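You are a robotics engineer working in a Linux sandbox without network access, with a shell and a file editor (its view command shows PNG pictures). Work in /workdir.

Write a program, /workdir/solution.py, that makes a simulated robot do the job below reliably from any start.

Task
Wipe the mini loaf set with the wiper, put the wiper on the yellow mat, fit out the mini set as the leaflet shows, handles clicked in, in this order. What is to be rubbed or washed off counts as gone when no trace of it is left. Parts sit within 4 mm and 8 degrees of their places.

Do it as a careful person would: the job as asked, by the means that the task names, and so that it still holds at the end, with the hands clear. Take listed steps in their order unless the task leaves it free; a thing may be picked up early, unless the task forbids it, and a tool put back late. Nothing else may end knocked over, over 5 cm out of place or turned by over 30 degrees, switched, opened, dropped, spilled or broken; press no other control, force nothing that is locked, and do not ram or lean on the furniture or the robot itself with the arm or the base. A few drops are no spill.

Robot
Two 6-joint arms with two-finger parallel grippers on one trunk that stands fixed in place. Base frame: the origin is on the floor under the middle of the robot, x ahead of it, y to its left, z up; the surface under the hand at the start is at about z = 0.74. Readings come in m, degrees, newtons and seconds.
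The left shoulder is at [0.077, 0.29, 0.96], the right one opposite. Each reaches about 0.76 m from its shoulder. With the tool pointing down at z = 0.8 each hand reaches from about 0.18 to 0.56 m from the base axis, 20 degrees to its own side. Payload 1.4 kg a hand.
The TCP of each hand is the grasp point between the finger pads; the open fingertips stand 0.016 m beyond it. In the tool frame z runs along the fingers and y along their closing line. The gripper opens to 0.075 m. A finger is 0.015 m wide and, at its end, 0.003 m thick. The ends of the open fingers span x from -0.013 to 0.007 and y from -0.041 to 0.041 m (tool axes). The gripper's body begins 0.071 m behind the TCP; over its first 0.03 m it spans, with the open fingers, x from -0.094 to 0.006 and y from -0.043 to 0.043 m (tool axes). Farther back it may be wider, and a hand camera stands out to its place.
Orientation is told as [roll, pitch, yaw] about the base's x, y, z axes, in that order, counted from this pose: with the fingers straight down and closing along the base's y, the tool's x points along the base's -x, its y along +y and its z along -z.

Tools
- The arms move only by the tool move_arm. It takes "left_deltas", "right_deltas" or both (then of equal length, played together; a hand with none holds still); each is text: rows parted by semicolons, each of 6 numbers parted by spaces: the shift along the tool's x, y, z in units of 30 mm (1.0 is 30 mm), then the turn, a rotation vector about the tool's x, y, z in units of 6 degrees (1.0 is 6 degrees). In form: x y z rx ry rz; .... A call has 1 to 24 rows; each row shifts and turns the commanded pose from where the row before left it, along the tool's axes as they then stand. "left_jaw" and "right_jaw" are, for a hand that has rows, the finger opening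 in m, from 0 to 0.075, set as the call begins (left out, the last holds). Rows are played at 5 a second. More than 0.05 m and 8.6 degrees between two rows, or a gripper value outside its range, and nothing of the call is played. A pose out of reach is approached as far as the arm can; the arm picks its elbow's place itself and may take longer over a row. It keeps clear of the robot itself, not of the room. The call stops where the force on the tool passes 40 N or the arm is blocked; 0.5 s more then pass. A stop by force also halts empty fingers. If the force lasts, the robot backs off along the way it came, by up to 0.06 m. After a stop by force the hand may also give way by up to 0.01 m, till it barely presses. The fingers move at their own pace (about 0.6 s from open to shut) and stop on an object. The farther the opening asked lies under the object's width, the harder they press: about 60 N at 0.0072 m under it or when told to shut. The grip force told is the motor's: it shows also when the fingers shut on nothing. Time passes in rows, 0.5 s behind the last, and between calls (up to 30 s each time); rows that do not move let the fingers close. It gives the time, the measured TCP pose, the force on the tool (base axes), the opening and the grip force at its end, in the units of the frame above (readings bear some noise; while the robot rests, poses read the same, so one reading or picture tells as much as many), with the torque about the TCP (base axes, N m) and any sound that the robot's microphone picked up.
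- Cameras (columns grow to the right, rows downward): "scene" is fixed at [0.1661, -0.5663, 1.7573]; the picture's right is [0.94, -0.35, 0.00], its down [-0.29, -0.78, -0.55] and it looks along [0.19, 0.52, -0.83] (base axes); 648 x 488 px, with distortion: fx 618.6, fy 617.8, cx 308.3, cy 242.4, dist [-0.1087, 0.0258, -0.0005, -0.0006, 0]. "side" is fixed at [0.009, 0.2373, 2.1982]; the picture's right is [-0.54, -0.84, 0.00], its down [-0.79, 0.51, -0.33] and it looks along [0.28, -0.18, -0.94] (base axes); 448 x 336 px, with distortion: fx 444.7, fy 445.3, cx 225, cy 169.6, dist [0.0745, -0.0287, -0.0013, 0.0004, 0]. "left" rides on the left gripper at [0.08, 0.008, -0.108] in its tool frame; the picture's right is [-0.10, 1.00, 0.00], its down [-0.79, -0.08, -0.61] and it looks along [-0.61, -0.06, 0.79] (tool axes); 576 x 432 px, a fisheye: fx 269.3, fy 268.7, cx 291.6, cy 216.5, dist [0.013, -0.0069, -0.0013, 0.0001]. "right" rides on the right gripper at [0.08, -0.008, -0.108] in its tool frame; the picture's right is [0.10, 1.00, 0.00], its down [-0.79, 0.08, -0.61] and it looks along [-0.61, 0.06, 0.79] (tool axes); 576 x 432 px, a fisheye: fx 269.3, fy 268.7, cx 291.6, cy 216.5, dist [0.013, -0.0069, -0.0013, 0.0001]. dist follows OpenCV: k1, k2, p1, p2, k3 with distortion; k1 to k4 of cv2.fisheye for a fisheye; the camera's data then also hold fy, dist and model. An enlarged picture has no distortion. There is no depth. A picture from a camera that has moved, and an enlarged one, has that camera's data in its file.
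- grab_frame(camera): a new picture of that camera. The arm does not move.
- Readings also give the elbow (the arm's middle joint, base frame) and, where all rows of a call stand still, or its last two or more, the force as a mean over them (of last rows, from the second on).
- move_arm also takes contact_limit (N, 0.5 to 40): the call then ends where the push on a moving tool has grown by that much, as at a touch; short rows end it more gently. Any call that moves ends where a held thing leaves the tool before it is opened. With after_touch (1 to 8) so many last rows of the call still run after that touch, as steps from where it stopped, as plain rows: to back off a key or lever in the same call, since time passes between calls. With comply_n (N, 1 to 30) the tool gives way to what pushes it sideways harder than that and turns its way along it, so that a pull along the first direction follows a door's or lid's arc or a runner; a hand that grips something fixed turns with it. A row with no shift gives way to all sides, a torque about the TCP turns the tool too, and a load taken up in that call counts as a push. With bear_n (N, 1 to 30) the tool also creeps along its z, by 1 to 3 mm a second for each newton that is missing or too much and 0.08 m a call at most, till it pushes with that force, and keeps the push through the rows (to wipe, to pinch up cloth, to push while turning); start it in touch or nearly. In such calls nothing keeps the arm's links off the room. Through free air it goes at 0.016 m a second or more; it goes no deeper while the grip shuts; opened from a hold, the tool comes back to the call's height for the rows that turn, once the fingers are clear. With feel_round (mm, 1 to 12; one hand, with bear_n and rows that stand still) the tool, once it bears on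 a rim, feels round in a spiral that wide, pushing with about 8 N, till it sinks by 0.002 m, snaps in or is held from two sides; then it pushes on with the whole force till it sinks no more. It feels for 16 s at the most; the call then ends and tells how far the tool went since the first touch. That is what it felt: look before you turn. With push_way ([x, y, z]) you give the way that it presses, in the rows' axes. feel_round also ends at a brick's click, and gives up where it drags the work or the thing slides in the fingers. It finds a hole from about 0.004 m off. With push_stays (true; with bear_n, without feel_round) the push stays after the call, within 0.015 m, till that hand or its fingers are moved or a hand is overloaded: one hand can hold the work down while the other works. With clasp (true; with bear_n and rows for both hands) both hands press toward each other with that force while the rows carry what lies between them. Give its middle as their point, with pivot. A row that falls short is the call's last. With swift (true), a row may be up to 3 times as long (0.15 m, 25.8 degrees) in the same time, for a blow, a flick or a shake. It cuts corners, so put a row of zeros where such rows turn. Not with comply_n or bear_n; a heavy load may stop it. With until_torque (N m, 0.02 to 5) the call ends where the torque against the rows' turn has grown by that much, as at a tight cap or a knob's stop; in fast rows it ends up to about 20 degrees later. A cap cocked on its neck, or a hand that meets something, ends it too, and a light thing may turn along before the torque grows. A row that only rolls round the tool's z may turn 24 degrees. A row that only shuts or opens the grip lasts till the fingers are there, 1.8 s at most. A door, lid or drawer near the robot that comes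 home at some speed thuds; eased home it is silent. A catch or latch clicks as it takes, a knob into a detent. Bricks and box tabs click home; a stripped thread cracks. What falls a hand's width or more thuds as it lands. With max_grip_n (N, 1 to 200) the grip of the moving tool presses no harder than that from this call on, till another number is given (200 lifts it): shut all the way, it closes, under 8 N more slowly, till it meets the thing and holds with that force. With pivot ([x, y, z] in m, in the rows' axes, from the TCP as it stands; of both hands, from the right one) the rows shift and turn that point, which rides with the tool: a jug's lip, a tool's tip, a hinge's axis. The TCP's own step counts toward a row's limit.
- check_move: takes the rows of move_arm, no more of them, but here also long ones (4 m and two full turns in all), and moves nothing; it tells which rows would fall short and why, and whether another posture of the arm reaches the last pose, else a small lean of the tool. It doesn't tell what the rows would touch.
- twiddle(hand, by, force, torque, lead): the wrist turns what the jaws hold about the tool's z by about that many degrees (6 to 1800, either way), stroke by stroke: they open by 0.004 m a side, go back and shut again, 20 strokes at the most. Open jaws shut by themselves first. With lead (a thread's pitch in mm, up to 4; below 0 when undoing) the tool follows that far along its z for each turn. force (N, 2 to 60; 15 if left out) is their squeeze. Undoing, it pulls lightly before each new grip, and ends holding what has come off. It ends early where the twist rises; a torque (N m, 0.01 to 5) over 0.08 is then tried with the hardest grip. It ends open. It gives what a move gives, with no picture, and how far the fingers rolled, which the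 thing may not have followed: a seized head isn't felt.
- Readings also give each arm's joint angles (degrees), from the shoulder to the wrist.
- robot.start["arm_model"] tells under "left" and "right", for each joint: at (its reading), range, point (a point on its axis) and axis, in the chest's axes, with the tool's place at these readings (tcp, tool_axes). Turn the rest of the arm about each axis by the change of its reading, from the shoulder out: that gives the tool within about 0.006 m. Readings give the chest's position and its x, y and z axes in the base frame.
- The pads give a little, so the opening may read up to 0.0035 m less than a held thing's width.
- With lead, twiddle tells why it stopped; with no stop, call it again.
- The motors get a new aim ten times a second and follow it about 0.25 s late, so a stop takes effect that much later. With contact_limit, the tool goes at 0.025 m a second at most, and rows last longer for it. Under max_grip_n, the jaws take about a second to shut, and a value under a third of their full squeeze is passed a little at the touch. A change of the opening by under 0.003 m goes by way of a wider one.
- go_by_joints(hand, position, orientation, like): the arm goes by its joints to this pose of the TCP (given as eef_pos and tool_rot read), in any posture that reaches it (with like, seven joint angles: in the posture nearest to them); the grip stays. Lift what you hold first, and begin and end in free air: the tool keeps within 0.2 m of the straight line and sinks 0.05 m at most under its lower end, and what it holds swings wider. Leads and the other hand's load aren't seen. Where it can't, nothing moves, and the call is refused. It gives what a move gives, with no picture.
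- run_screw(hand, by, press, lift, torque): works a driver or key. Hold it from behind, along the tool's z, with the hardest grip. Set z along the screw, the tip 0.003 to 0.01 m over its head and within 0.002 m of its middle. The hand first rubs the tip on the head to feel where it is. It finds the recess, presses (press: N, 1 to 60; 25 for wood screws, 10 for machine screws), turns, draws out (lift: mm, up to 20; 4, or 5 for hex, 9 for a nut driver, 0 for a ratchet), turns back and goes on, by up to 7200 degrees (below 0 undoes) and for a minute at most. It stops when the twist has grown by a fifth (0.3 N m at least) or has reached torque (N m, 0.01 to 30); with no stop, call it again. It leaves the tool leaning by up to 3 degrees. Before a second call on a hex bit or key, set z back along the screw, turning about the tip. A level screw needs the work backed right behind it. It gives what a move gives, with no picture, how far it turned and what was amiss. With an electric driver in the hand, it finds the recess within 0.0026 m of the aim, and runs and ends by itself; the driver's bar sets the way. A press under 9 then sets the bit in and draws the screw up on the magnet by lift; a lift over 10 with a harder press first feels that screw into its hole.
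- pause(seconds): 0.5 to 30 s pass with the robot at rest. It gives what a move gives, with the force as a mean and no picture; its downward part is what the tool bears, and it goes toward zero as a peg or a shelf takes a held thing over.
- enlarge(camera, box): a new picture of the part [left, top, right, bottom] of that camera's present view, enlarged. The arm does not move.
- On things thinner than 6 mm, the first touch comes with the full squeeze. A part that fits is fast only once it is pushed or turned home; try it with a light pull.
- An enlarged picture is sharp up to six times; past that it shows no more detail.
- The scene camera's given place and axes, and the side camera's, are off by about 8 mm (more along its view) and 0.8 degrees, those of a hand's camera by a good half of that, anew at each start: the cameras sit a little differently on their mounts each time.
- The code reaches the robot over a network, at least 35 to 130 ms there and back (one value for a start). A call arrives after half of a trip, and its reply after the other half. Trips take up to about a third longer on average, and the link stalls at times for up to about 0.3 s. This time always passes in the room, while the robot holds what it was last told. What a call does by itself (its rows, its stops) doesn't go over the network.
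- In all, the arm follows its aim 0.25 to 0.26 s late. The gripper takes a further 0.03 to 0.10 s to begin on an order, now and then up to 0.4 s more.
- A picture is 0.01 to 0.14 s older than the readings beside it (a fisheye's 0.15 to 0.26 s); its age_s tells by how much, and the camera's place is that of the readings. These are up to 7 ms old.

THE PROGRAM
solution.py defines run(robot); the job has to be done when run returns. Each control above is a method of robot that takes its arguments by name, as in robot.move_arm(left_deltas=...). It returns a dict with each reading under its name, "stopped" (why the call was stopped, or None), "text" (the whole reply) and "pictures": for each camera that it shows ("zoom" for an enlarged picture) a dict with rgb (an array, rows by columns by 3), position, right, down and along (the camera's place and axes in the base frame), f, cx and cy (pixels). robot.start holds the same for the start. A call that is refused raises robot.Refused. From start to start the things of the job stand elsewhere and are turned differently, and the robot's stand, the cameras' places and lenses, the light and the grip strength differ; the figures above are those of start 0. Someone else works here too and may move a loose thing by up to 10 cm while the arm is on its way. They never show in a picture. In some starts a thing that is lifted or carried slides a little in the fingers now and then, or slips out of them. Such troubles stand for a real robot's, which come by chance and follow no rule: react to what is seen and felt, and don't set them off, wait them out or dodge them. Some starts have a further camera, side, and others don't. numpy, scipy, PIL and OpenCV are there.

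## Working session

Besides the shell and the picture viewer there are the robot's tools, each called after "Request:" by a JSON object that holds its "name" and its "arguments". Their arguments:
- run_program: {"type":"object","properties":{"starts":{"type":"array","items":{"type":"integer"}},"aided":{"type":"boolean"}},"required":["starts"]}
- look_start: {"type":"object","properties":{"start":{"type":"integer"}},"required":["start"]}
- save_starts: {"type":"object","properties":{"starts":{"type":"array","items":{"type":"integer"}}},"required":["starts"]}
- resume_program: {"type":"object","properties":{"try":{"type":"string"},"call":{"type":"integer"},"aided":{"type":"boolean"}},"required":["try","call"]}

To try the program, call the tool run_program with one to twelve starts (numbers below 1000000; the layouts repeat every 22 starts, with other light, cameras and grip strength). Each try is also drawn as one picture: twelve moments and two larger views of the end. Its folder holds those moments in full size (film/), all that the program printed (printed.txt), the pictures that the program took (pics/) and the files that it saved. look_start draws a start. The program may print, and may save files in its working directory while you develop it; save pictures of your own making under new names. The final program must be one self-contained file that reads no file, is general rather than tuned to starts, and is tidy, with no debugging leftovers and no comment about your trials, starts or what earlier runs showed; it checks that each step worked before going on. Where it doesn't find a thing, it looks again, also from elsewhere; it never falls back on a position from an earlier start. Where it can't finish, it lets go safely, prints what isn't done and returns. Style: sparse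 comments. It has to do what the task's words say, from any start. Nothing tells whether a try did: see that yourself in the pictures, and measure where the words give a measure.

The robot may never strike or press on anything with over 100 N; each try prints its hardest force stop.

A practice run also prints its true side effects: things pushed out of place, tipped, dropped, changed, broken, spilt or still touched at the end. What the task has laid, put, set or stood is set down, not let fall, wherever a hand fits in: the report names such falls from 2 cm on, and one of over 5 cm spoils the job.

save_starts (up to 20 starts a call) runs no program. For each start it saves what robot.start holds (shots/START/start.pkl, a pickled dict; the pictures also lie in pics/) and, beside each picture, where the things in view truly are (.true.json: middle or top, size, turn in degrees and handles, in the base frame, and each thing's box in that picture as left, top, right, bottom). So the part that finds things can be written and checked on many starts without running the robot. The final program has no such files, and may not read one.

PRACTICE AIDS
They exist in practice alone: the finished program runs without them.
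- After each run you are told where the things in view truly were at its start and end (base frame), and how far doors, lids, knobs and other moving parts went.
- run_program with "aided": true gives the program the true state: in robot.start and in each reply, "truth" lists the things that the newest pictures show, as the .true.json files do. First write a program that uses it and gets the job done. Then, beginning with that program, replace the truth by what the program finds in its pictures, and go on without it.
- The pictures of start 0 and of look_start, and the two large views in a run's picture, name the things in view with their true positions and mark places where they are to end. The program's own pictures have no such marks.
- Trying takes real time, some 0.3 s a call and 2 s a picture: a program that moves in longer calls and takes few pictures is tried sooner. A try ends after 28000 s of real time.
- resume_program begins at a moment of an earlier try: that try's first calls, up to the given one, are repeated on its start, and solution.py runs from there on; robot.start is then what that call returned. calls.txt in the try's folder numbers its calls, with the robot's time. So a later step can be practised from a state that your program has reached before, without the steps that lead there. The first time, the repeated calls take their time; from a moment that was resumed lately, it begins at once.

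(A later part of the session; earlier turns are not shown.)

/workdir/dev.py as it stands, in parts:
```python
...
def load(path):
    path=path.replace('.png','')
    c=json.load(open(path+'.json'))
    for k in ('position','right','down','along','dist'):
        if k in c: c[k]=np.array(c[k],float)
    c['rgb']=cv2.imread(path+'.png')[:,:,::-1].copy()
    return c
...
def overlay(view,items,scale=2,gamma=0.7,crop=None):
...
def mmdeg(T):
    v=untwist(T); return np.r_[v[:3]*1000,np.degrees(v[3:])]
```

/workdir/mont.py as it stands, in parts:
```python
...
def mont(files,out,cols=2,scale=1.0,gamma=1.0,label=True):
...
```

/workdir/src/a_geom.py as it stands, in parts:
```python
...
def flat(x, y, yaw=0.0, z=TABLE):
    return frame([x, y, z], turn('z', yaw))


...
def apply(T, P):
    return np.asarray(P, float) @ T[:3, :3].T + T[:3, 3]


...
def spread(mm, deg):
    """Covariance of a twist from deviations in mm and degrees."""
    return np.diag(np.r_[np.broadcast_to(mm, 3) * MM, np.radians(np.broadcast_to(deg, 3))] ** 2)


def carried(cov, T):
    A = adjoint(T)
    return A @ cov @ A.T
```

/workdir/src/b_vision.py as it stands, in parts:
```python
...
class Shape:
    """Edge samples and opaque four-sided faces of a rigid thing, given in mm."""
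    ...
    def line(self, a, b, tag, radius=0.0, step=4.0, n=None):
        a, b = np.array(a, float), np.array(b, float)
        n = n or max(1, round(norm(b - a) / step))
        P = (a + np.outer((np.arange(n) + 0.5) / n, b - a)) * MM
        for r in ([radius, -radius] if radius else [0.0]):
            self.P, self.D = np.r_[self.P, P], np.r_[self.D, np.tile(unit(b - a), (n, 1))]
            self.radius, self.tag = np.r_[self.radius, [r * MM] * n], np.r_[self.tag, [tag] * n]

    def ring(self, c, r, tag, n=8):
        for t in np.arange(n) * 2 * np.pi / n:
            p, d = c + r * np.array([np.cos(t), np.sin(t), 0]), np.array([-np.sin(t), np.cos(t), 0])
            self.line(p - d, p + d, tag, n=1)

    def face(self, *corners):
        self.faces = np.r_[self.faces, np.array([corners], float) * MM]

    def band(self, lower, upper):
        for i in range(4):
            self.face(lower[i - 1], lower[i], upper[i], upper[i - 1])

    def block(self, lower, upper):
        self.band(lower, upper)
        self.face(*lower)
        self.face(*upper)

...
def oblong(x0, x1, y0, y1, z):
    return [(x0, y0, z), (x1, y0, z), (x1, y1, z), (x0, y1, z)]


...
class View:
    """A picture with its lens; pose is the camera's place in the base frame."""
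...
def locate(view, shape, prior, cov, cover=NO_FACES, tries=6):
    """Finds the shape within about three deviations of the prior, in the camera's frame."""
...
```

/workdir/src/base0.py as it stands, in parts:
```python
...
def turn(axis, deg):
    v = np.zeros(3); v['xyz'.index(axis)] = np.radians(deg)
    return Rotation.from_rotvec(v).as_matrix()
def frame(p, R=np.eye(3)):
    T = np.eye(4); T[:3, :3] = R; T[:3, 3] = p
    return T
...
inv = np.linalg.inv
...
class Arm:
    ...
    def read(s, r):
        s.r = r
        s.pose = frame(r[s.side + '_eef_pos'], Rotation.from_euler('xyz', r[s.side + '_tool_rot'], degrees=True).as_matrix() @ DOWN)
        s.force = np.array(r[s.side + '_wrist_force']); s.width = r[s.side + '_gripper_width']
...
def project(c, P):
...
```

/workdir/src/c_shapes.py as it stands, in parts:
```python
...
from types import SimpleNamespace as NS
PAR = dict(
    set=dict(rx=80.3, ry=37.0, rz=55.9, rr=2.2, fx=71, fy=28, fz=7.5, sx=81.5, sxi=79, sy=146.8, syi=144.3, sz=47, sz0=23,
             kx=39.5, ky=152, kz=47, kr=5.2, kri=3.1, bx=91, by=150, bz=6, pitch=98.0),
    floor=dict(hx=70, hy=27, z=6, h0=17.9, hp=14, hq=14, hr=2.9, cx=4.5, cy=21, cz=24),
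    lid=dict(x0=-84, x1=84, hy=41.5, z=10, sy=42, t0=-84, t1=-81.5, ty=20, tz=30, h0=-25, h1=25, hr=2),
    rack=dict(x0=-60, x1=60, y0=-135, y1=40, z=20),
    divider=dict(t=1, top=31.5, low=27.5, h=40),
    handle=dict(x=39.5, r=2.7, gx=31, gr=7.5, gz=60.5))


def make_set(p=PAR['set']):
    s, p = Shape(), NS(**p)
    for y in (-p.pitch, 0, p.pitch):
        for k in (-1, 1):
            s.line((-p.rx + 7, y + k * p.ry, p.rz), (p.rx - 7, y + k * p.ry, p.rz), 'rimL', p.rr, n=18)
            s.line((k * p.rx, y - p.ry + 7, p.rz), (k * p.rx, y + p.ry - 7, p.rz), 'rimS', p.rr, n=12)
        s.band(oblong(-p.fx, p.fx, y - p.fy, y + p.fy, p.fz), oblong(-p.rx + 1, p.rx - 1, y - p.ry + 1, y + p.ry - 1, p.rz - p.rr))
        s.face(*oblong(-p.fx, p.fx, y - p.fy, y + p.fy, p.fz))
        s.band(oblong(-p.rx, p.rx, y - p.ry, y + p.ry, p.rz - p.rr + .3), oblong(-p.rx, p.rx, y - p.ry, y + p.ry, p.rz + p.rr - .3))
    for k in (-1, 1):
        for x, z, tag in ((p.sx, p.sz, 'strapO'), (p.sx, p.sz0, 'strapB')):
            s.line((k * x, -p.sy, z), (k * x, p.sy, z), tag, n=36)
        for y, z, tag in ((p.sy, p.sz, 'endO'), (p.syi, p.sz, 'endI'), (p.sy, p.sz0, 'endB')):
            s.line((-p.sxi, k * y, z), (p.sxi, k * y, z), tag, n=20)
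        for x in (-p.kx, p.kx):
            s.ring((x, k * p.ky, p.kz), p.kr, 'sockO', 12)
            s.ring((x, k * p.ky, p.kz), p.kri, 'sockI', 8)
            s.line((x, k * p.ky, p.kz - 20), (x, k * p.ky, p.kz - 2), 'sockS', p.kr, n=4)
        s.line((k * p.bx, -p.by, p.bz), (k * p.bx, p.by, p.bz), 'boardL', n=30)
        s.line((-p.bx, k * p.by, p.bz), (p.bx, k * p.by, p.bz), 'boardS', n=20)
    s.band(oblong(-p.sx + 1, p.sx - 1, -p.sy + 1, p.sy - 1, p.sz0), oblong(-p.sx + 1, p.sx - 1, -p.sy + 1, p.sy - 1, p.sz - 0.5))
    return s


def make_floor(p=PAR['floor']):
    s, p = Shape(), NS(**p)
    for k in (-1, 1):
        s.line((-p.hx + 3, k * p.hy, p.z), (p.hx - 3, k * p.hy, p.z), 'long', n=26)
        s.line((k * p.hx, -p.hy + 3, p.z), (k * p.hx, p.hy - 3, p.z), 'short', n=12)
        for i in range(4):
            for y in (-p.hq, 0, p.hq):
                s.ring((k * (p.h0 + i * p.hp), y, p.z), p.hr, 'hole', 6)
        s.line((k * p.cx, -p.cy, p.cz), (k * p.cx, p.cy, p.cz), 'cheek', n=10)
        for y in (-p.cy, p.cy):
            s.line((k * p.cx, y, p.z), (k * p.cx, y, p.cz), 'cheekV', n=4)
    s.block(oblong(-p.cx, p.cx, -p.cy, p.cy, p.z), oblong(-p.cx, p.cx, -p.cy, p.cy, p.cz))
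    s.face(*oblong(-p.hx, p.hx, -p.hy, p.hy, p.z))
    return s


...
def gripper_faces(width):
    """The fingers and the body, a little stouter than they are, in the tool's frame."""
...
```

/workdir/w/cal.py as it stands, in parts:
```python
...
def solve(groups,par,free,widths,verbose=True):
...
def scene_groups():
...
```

View /workdir/w/a.png

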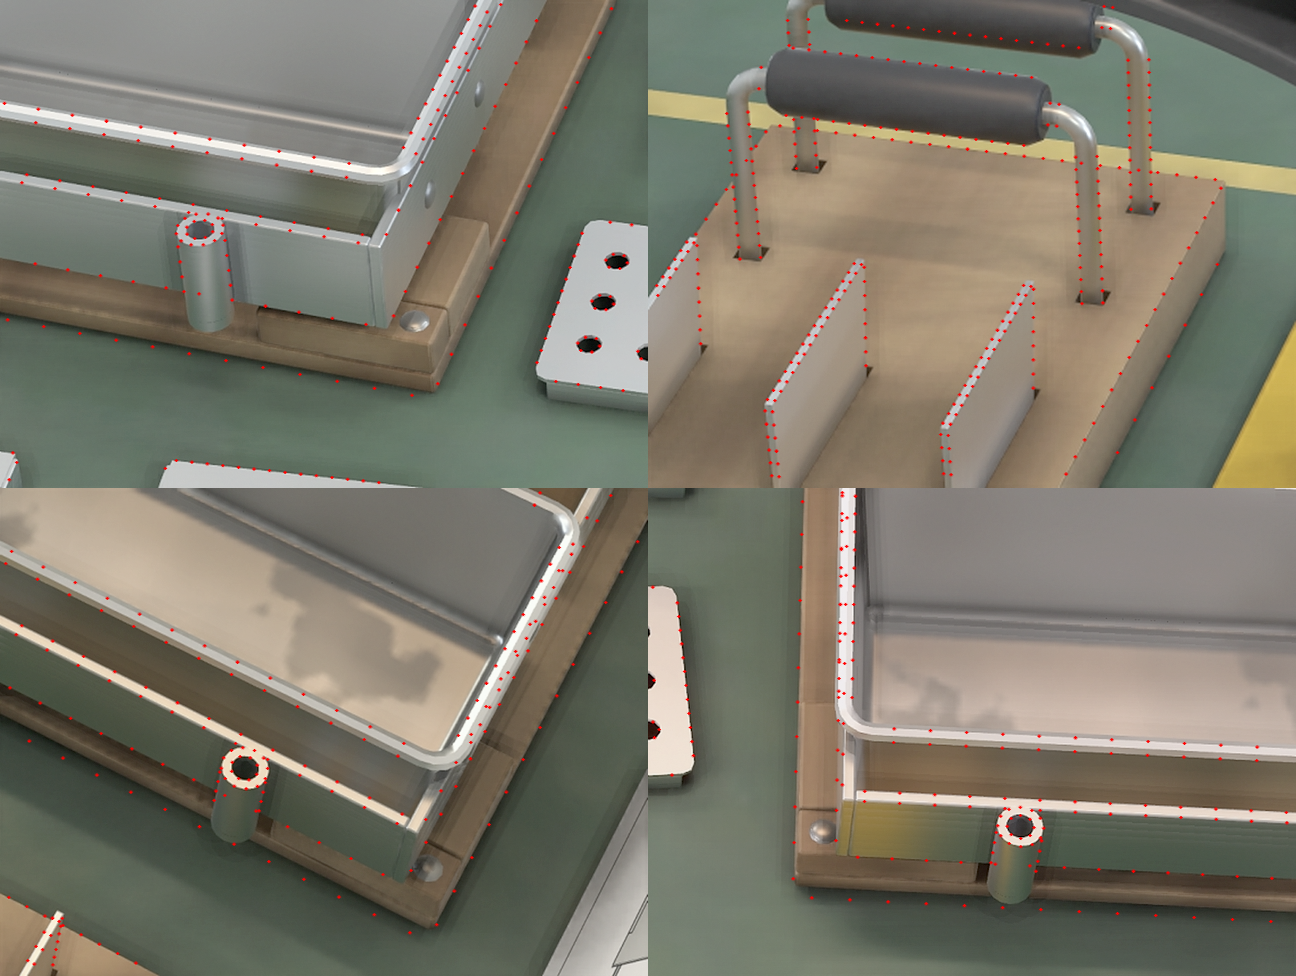

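```bash
cd /workdir; cat > w/t5.py <<'E'
from w.cal import *
par=pickle.load(open('w/par.pkl','rb')); par['set'].update(sx=81.7)
S=make_set(par['set']); S.P,S.D,S.radius=[a[~np.isin(S.tag,['boardL','boardS'])] for a in (S.P,S.D,S.radius)]
W=flat(0.54,0.06); ims=[]
for n,zs in ((18,(19,20)),(10,(11,12))):
    v=View(pic(7,n)); pose=v.told@inv(frame([0.08,0.008,-0.108],Rotation.from_matrix(np.array([[-0.10,1,0],[-0.79,-0.08,-0.61],[-0.61,-0.06,0.79]]).T).as_matrix()))
    v.cover=apply(inv(v.told)@pose,gripper_faces(0.075))
    f=locate(v,S,inv(v.told)@W,carried(spread(5,2.5),inv(W)@pose@frame([-0.02,0,-0.06]))); print(f.score)
    for z in zs[:1] if n==18 else zs[1:]:
        u=View(pic(7,z)); T=inv(u.told)@v.told@f.T
        im=overlay(u,[(S,T,(0,0,255))],scale=1.5,gamma=1)
        # cross-section rulers
        for c,ax in (([-80.3,110,56.5],0),([-60,135.4,56.5],1)):
            for a in range(-3,4):
                for b in range(-3,3):
                    if a and b: continue
                    P=np.array(c,float); P[ax]+=a; P[2]+=b
                    p=(u.project(apply(T,P*MM))+0.5)*1.5; cv2.circle(im,(int(p[0]),int(p[1])),2,(255,0,0) if b else (0,160,0),-1)
        ims.append(im)
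mont(ims,'w/a.png',2)
E
time ./py w/t5.py
```

```text
0.6587731012383249
0.5603535936585083
real	0m3.562s
user	0m4.501s
sys	0m0.394s
```

View /workdir/w/a.png

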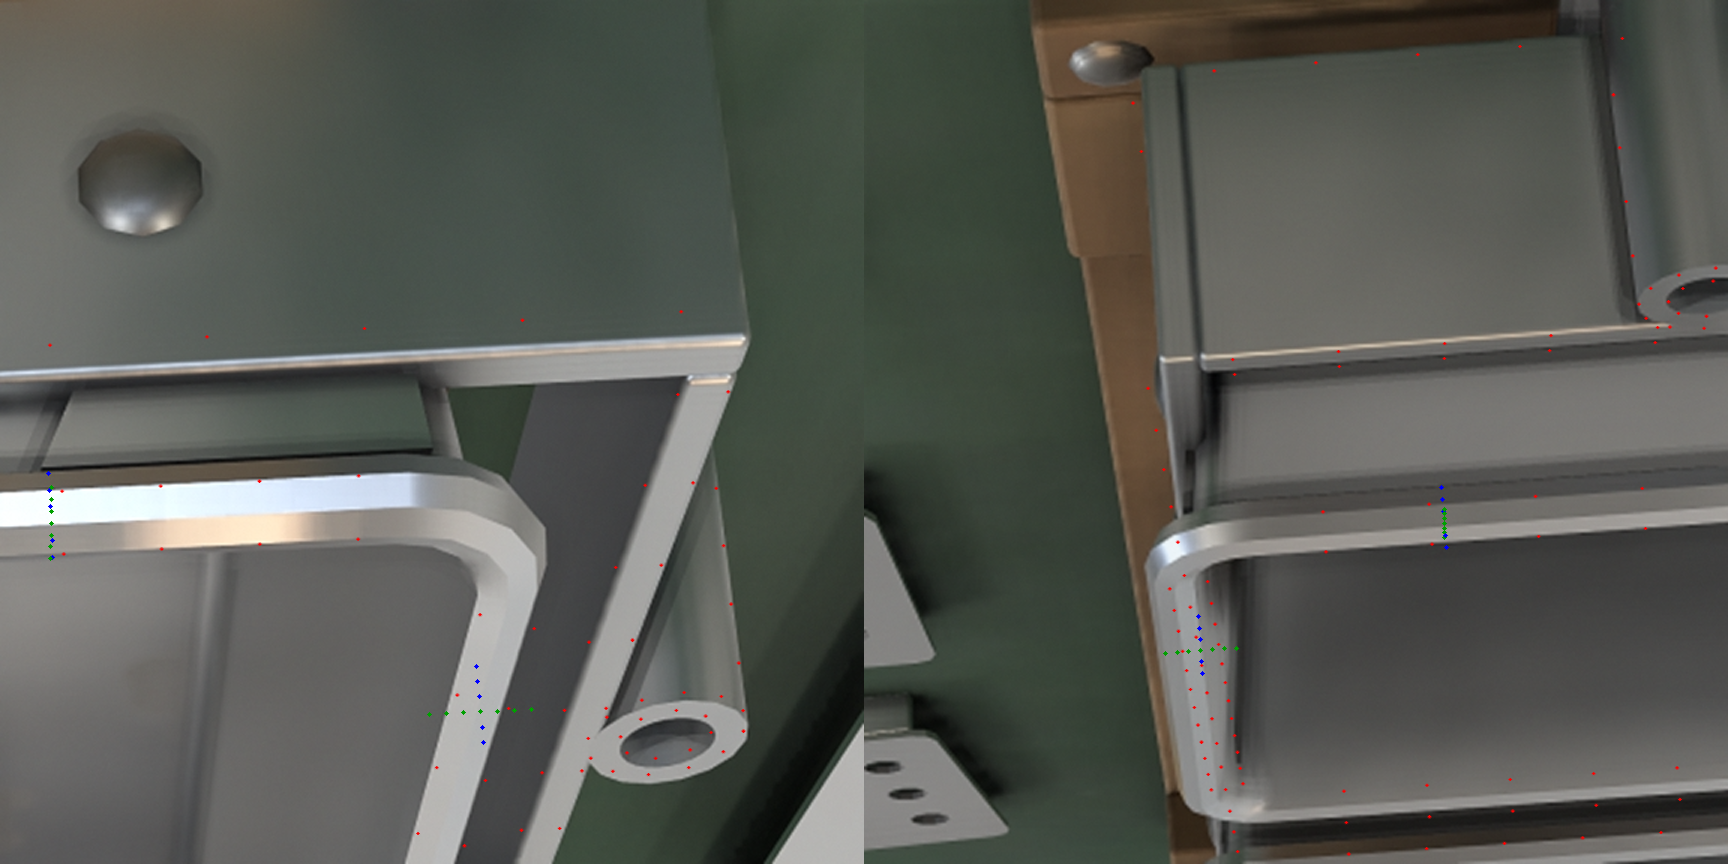

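```bash
cd /workdir; python3 - <<'E'
s=open('src/c_shapes.py').read()
a=s.index('PAR = dict('); b=s.index('def make_floor')
s=s[:a]+'''PAR = dict(
    set=dict(rx=80.2, ry=37.3, rz=55.9, rr=2.3, fx=71, fy=28, fz=7.5, sx=80.5, sxi=78, sy=147, syi=144.5, sz=46.8, sz0=22,
             kx=40, ky=151.9, kz=46.8, kr=5.1, kri=3.0, pitch=98.0),
    floor=dict(hx=70, hy=26.9, z=6, h0=18, hp=14, hq=14, hr=2.6, cx=4.5, cy=20, cz=23.8),
    lid=dict(x0=-84, x1=84.5, hy=41.8, z=9.4, sy=41.9, t0=-83.6, t1=-81.1, ty=20, tz=29.3, h0=-22.6, h1=25.4, hr=1.85),
    rack=dict(x0=-55, x1=55, y0=-130.6, y1=41.1, z=18),
    divider=dict(t=0.8, top=31.3, low=27.7, h=40),
    handle=dict(x=40, r=2.4, gx=31, gr=7.35, gz=61))


def make_set(p=PAR['set']):
    s, p = Shape(), NS(**p)
    bead = [(p.rr * np.cos(a), p.rz + p.rr * np.sin(a)) for a in np.radians([-60, 0, 60, 120, 180, 240])]
    for y in (-p.pitch, 0, p.pitch):
        for j, (out, z) in enumerate(bead[:5]):
            for k in (-1, 1):
                s.line((-p.rx + 7, y + k * (p.ry + out), z), (p.rx - 7, y + k * (p.ry + out), z), 'rimL%d' % j, n=14)
                s.line((k * (p.rx + out), y - p.ry + 7, z), (k * (p.rx + out), y + p.ry - 7, z), 'rimS%d' % j, n=9)
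        rings = [oblong(-p.rx - out, p.rx + out, y - p.ry - out, y + p.ry + out, z) for out, z in bead]
        for i in range(3):
            s.band(rings[i], rings[i + 3])
        s.band(oblong(-p.fx, p.fx, y - p.fy, y + p.fy, p.fz), rings[5])
        s.face(*oblong(-p.fx, p.fx, y - p.fy, y + p.fy, p.fz))
    for k in (-1, 1):
        for x, z, tag in ((p.sx, p.sz, 'strapO'), (p.sxi, p.sz, 'strapI'), (p.sx, p.sz0, 'strapB')):
            s.line((k * x, -p.sy, z), (k * x, p.sy, z), tag, n=36)
        for y, z, tag in ((p.sy, p.sz, 'endO'), (p.syi, p.sz, 'endI'), (p.sy, p.sz0, 'endB')):
            s.line((-p.sxi, k * y, z), (p.sxi, k * y, z), tag, n=20)
        for x in (-p.kx, p.kx):
            s.ring((x, k * p.ky, p.kz), p.kr, 'sockO', 12)
            s.ring((x, k * p.ky, p.kz), p.kri, 'sockI', 8)
            s.line((x, k * p.ky, p.kz - 22), (x, k * p.ky, p.kz - 2), 'sockS', p.kr, n=4)
            s.line((np.sign(x) * p.sx, k * p.sy, p.sz0), (np.sign(x) * p.sx, k * p.sy, p.sz), 'corner', n=5)
            s.block(oblong(x - 3.5, x + 3.5, k * 147, k * 155.5, 20), oblong(x - 3.5, x + 3.5, k * 147, k * 155.5, p.kz))
    s.band(oblong(-p.sx, p.sx, -p.sy, p.sy, p.sz0), oblong(-p.sx, p.sx, -p.sy, p.sy, p.sz))
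    return s


'''+s[b:]
open('src/c_shapes.py','w').write(s)
E
cat > w/cal2.py <<'E'
from w.cal import *
G=scene_groups(); par=copy.deepcopy(PAR)
for g in G:
    for t in g['things']:
        if t[0]=='handle': t[1]=t[3]=t[1]@frame([0,-0.0016,0],turn('x',-2.8))@frame([0,0.0007,0]); t[2]=[0.5,1,0.01,3,.1,.5]
ba=pickle.load(open('w/ba.pkl','rb'))
for st in (3,7):
    log=pickle.load(open(f'runs/008_start{st}/survey.pkl','rb'))
    for i,(side,pose,cmd,q,c,w) in enumerate(log):
        if ba[st][2][i]<24 or i%18>11: continue
        v=View(c); v.cover=apply(inv(v.told)@pose,gripper_faces(w))
        th=[['set',flat(0.54,0.06),[1,1,0.01,.001,.001,0.3]]]+[['floor',T,[.2,.2,0.01,.001,.001,.1]] for T in ba[st][1]]
        for t in th: t.append(t[1].copy())
        G.append(dict(views=[v],cam=ba[st][0][i],things=th))
print(len(G))
free={k:[n for n in par[k] if n not in('fx','fy','fz','hp','pitch')] for k in par}
solve(G,par,{},[0.7,0.7,0.5],False)
solve(G,par,free,[0.5,0.5,0.4,0.3,0.3,0.3,0.3])
pickle.dump(par,open('w/par.pkl','wb'))
for g in G[::2]: print([mmdeg(inv(t[3])@t[1]) for t in g['things'] if t[0] in('set',)])
E
time ./py w/cal2.py
```

```text
45
set {'rx': 80.24, 'ry': 37.13, 'rz': 55.84, 'rr': 2.07, 'sx': 80.01, 'sxi': 77.04, 'sy': 147.58, 'syi': 144.39, 'sz': 45.69, 'sz0': 22.25, 'kx': 39.91, 'ky': 152.14, 'kz': 46.38, 'kr': 5.22, 'kri': 2.63}
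floor {'hx': 70.34, 'hy': 27.21, 'z': 5.06, 'h0': 17.95, 'hq': 13.98, 'hr': 2.32, 'cx': 3.98, 'cy': 20.27, 'cz': 20.73}
lid {'x0': -84.8, 'x1': 84.23, 'hy': 41.9, 'z': 8.77, 'sy': 41.09, 't0': -84.41, 't1': -81.86, 'ty': 19.78, 'tz': 28.61, 'h0': -23.25, 'h1': 24.86, 'hr': 1.82}
rack {'x0': -54.93, 'x1': 54.98, 'y0': -131.23, 'y1': 40.6, 'z': 17.58}
divider {'t': 0.8, 'top': 31.52, 'low': 27.83, 'h': 39.48}
handle {'x': 40.14, 'r': 2.33, 'gx': 31.0, 'gr': 7.45, 'gz': 60.69}
div.side 0.82/0.12 div.top 0.97/0.06 flo.cheek 0.61/0.62 flo.cheekV 0.55/0.84 flo.hole 0.87/0.37 flo.long 0.92/0.23 flo.short 0.96/0.17 han.grip 0.39/0.24 han.leg 0.72/0.16 han.neck 0.32/0.33 lid.back 0.91/0.16 lid.front 0.81/0.14 lid.hole 0.82/0.20 lid.nose 0.59/0.27 lid.side 0.95/0.07 lid.tabT 0.85/0.16 lid.tabV 0.73/0.29 rac.foot 0.93/0.09 rac.top 0.92/0.09 set.corner 0.53/0.86 set.endB 0.65/0.81 set.endI 0.86/0.39 set.endO 0.79/0.52 set.rimL0 0.86/0.43 set.rimL1 0.72/0.69 set.rimL2 0.48/1.04 set.rimL3 0.59/0.79 set.rimL4 0.79/0.44 set.rimS0 0.78/0.65 set.rimS1 0.72/0.64 set.rimS2 0.44/1.16 set.rimS3 0.49/0.88 set.rimS4 0.73/0.63 set.sockI 0.73/0.60 set.sockO 0.65/0.73 set.sockS 0.70/0.61 set.strapB 0.70/0.66 set.strapI 0.44/0.83 set.strapO 0.66/0.73
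[array([0.24, 0.05, 0.  , 0.  , 0.  , 0.02])]
[array([-0.13, -0.31,  0.  ,  0.  , -0.  , -0.01])]
[array([-0.75, -0.19,  0.  , -0.  , -0.  , -0.11])]
[array([-1.35, -0.46,  0.  , -0.  ,  0.  , -0.12])]
[array([-0. , -0.5,  0. , -0. ,  0. , -0.3])]
[array([-0.87, -0.28, -0.  ,  0.  , -0.  , -0.02])]
[array([-0.97, -0.09, -0.  ,  0.  , -0.  , -0.  ])]
[array([-0.36, -0.33, -0.  ,  0.  , -0.  ,  0.02])]
[array([-0.77, -0.49, -0.  , -0.  , -0.  ,  0.09])]
[array([-0.95, -0.52, -0.  , -0.  , -0.  ,  0.26])]
[array([-0.86, -0.27,  0.  , -0.  , -0.  , -0.01])]
[array([-1.01, -0.12, -0.  , -0.  , -0.  ,  0.04])]
[array([-1.47,  0.47,  0.  ,  0.  ,  0.  , -0.16])]
[array([-1.83,  0.21,  0.  , -0.  ,  0.  , -0.09])]
[array([-0.85,  0.69, -0.  ,  0.  ,  0.  , -0.11])]
[array([-1.28,  0.29,  0.  ,  0.  ,  0.  , -0.03])]
[array([-1.23,  0.18, -0.  ,  0.  , -0.  , -0.09])]
[array([-1.34,  0.3 ,  0.  ,  0.  ,  0.  , -0.03])]
[array([0.2 , 1.01, 0.  , 0.  , 0.  , 0.47])]
[array([-2.45,  0.35,  0.  , -0.  ,  0.  , -0.04])]
[array([-1.09,  1.06,  0.  ,  0.  ,  0.  ,  0.33])]
[array([-2.04,  0.27, -0.  , -0.  , -0.  , -0.11])]
[array([-2.49,  0.22, -0.  , -0.  , -0.  , -0.05])]
real	2m34.633s
user	4m49.890s
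sys	0m2.279s
```

```bash
cd /workdir; ls; ls src w runs; cat src/a_geom.py
```

```text
dev.py
mont.py
pics
py
runs
shots
solution.py
src
start0
w
runs:
003_start3
004_start12
005_start3
006_start3
007_start3
008_start0
008_start3
008_start7
009_start10
009_start3
009_start7

src:
a_geom.py
b_vision.py
base0.py
c_shapes.py

w:
a.png
ba.pkl
cal.py
cal2.py
e1.py
m0.png
m1.png
par.pkl
surveyfit.pkl
t1.py
t2.py
t3.py
t4.py
t5.py
import cv2
import numpy as np
from scipy import ndimage
from scipy.spatial.transform import Rotation

MM = 0.001
TABLE = 0.74
DOWN = np.diag([-1.0, 1.0, -1.0])
inv = np.linalg.inv
norm = np.linalg.norm


# ---------------------------------------------------------------- poses

def rotmat(v):
    return Rotation.from_rotvec(v).as_matrix()


def rotvec(R):
    return Rotation.from_matrix(R).as_rotvec()


def turn(axis, deg):
    return rotmat(np.radians(deg) * np.eye(3)['xyz'.index(axis)])


def frame(p=(0, 0, 0), R=np.eye(3)):
    T = np.eye(4)
    T[:3, :3], T[:3, 3] = R, p
    return T


def flat(x, y, yaw=0.0, z=TABLE):
    return frame([x, y, z], turn('z', yaw))


def tool(p, yaw=0.0, lean=0.0, roll=0.0):
    """Tool pose; with lean above 0 the fingers point away from the hand's camera."""
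    return frame(p, turn('z', yaw) @ turn('y', -lean) @ turn('x', roll) @ DOWN)


def shifted(T, d):
    return frame(T[:3, 3] + d, T[:3, :3])


def raised(T, dz):
    return shifted(T, [0, 0, dz])


def apply(T, P):
    return np.asarray(P, float) @ T[:3, :3].T + T[:3, 3]


def yaw_of(T):
    return np.degrees(np.arctan2(T[1, 0], T[0, 0]))


def tilt_of(T):
    return np.degrees(np.arccos(np.clip(T[2, 2], -1, 1)))


def wrap(deg, period=360.0):
    return (deg + period / 2) % period - period / 2


def unit(v):
    return v / (norm(v, axis=-1, keepdims=True) + 1e-12)


def twist(v):
    return frame(v[:3], rotmat(v[3:]))


def untwist(T):
    return np.r_[T[:3, 3], rotvec(T[:3, :3])]


def adjoint(T):
    R = T[:3, :3]
    return np.block([[R, np.cross(T[:3, 3], R.T).T], [np.zeros((3, 3)), R]])


def spread(mm, deg):
    """Covariance of a twist from deviations in mm and degrees."""
    return np.diag(np.r_[np.broadcast_to(mm, 3) * MM, np.radians(np.broadcast_to(deg, 3))] ** 2)


def carried(cov, T):
    A = adjoint(T)
    return A @ cov @ A.T
```

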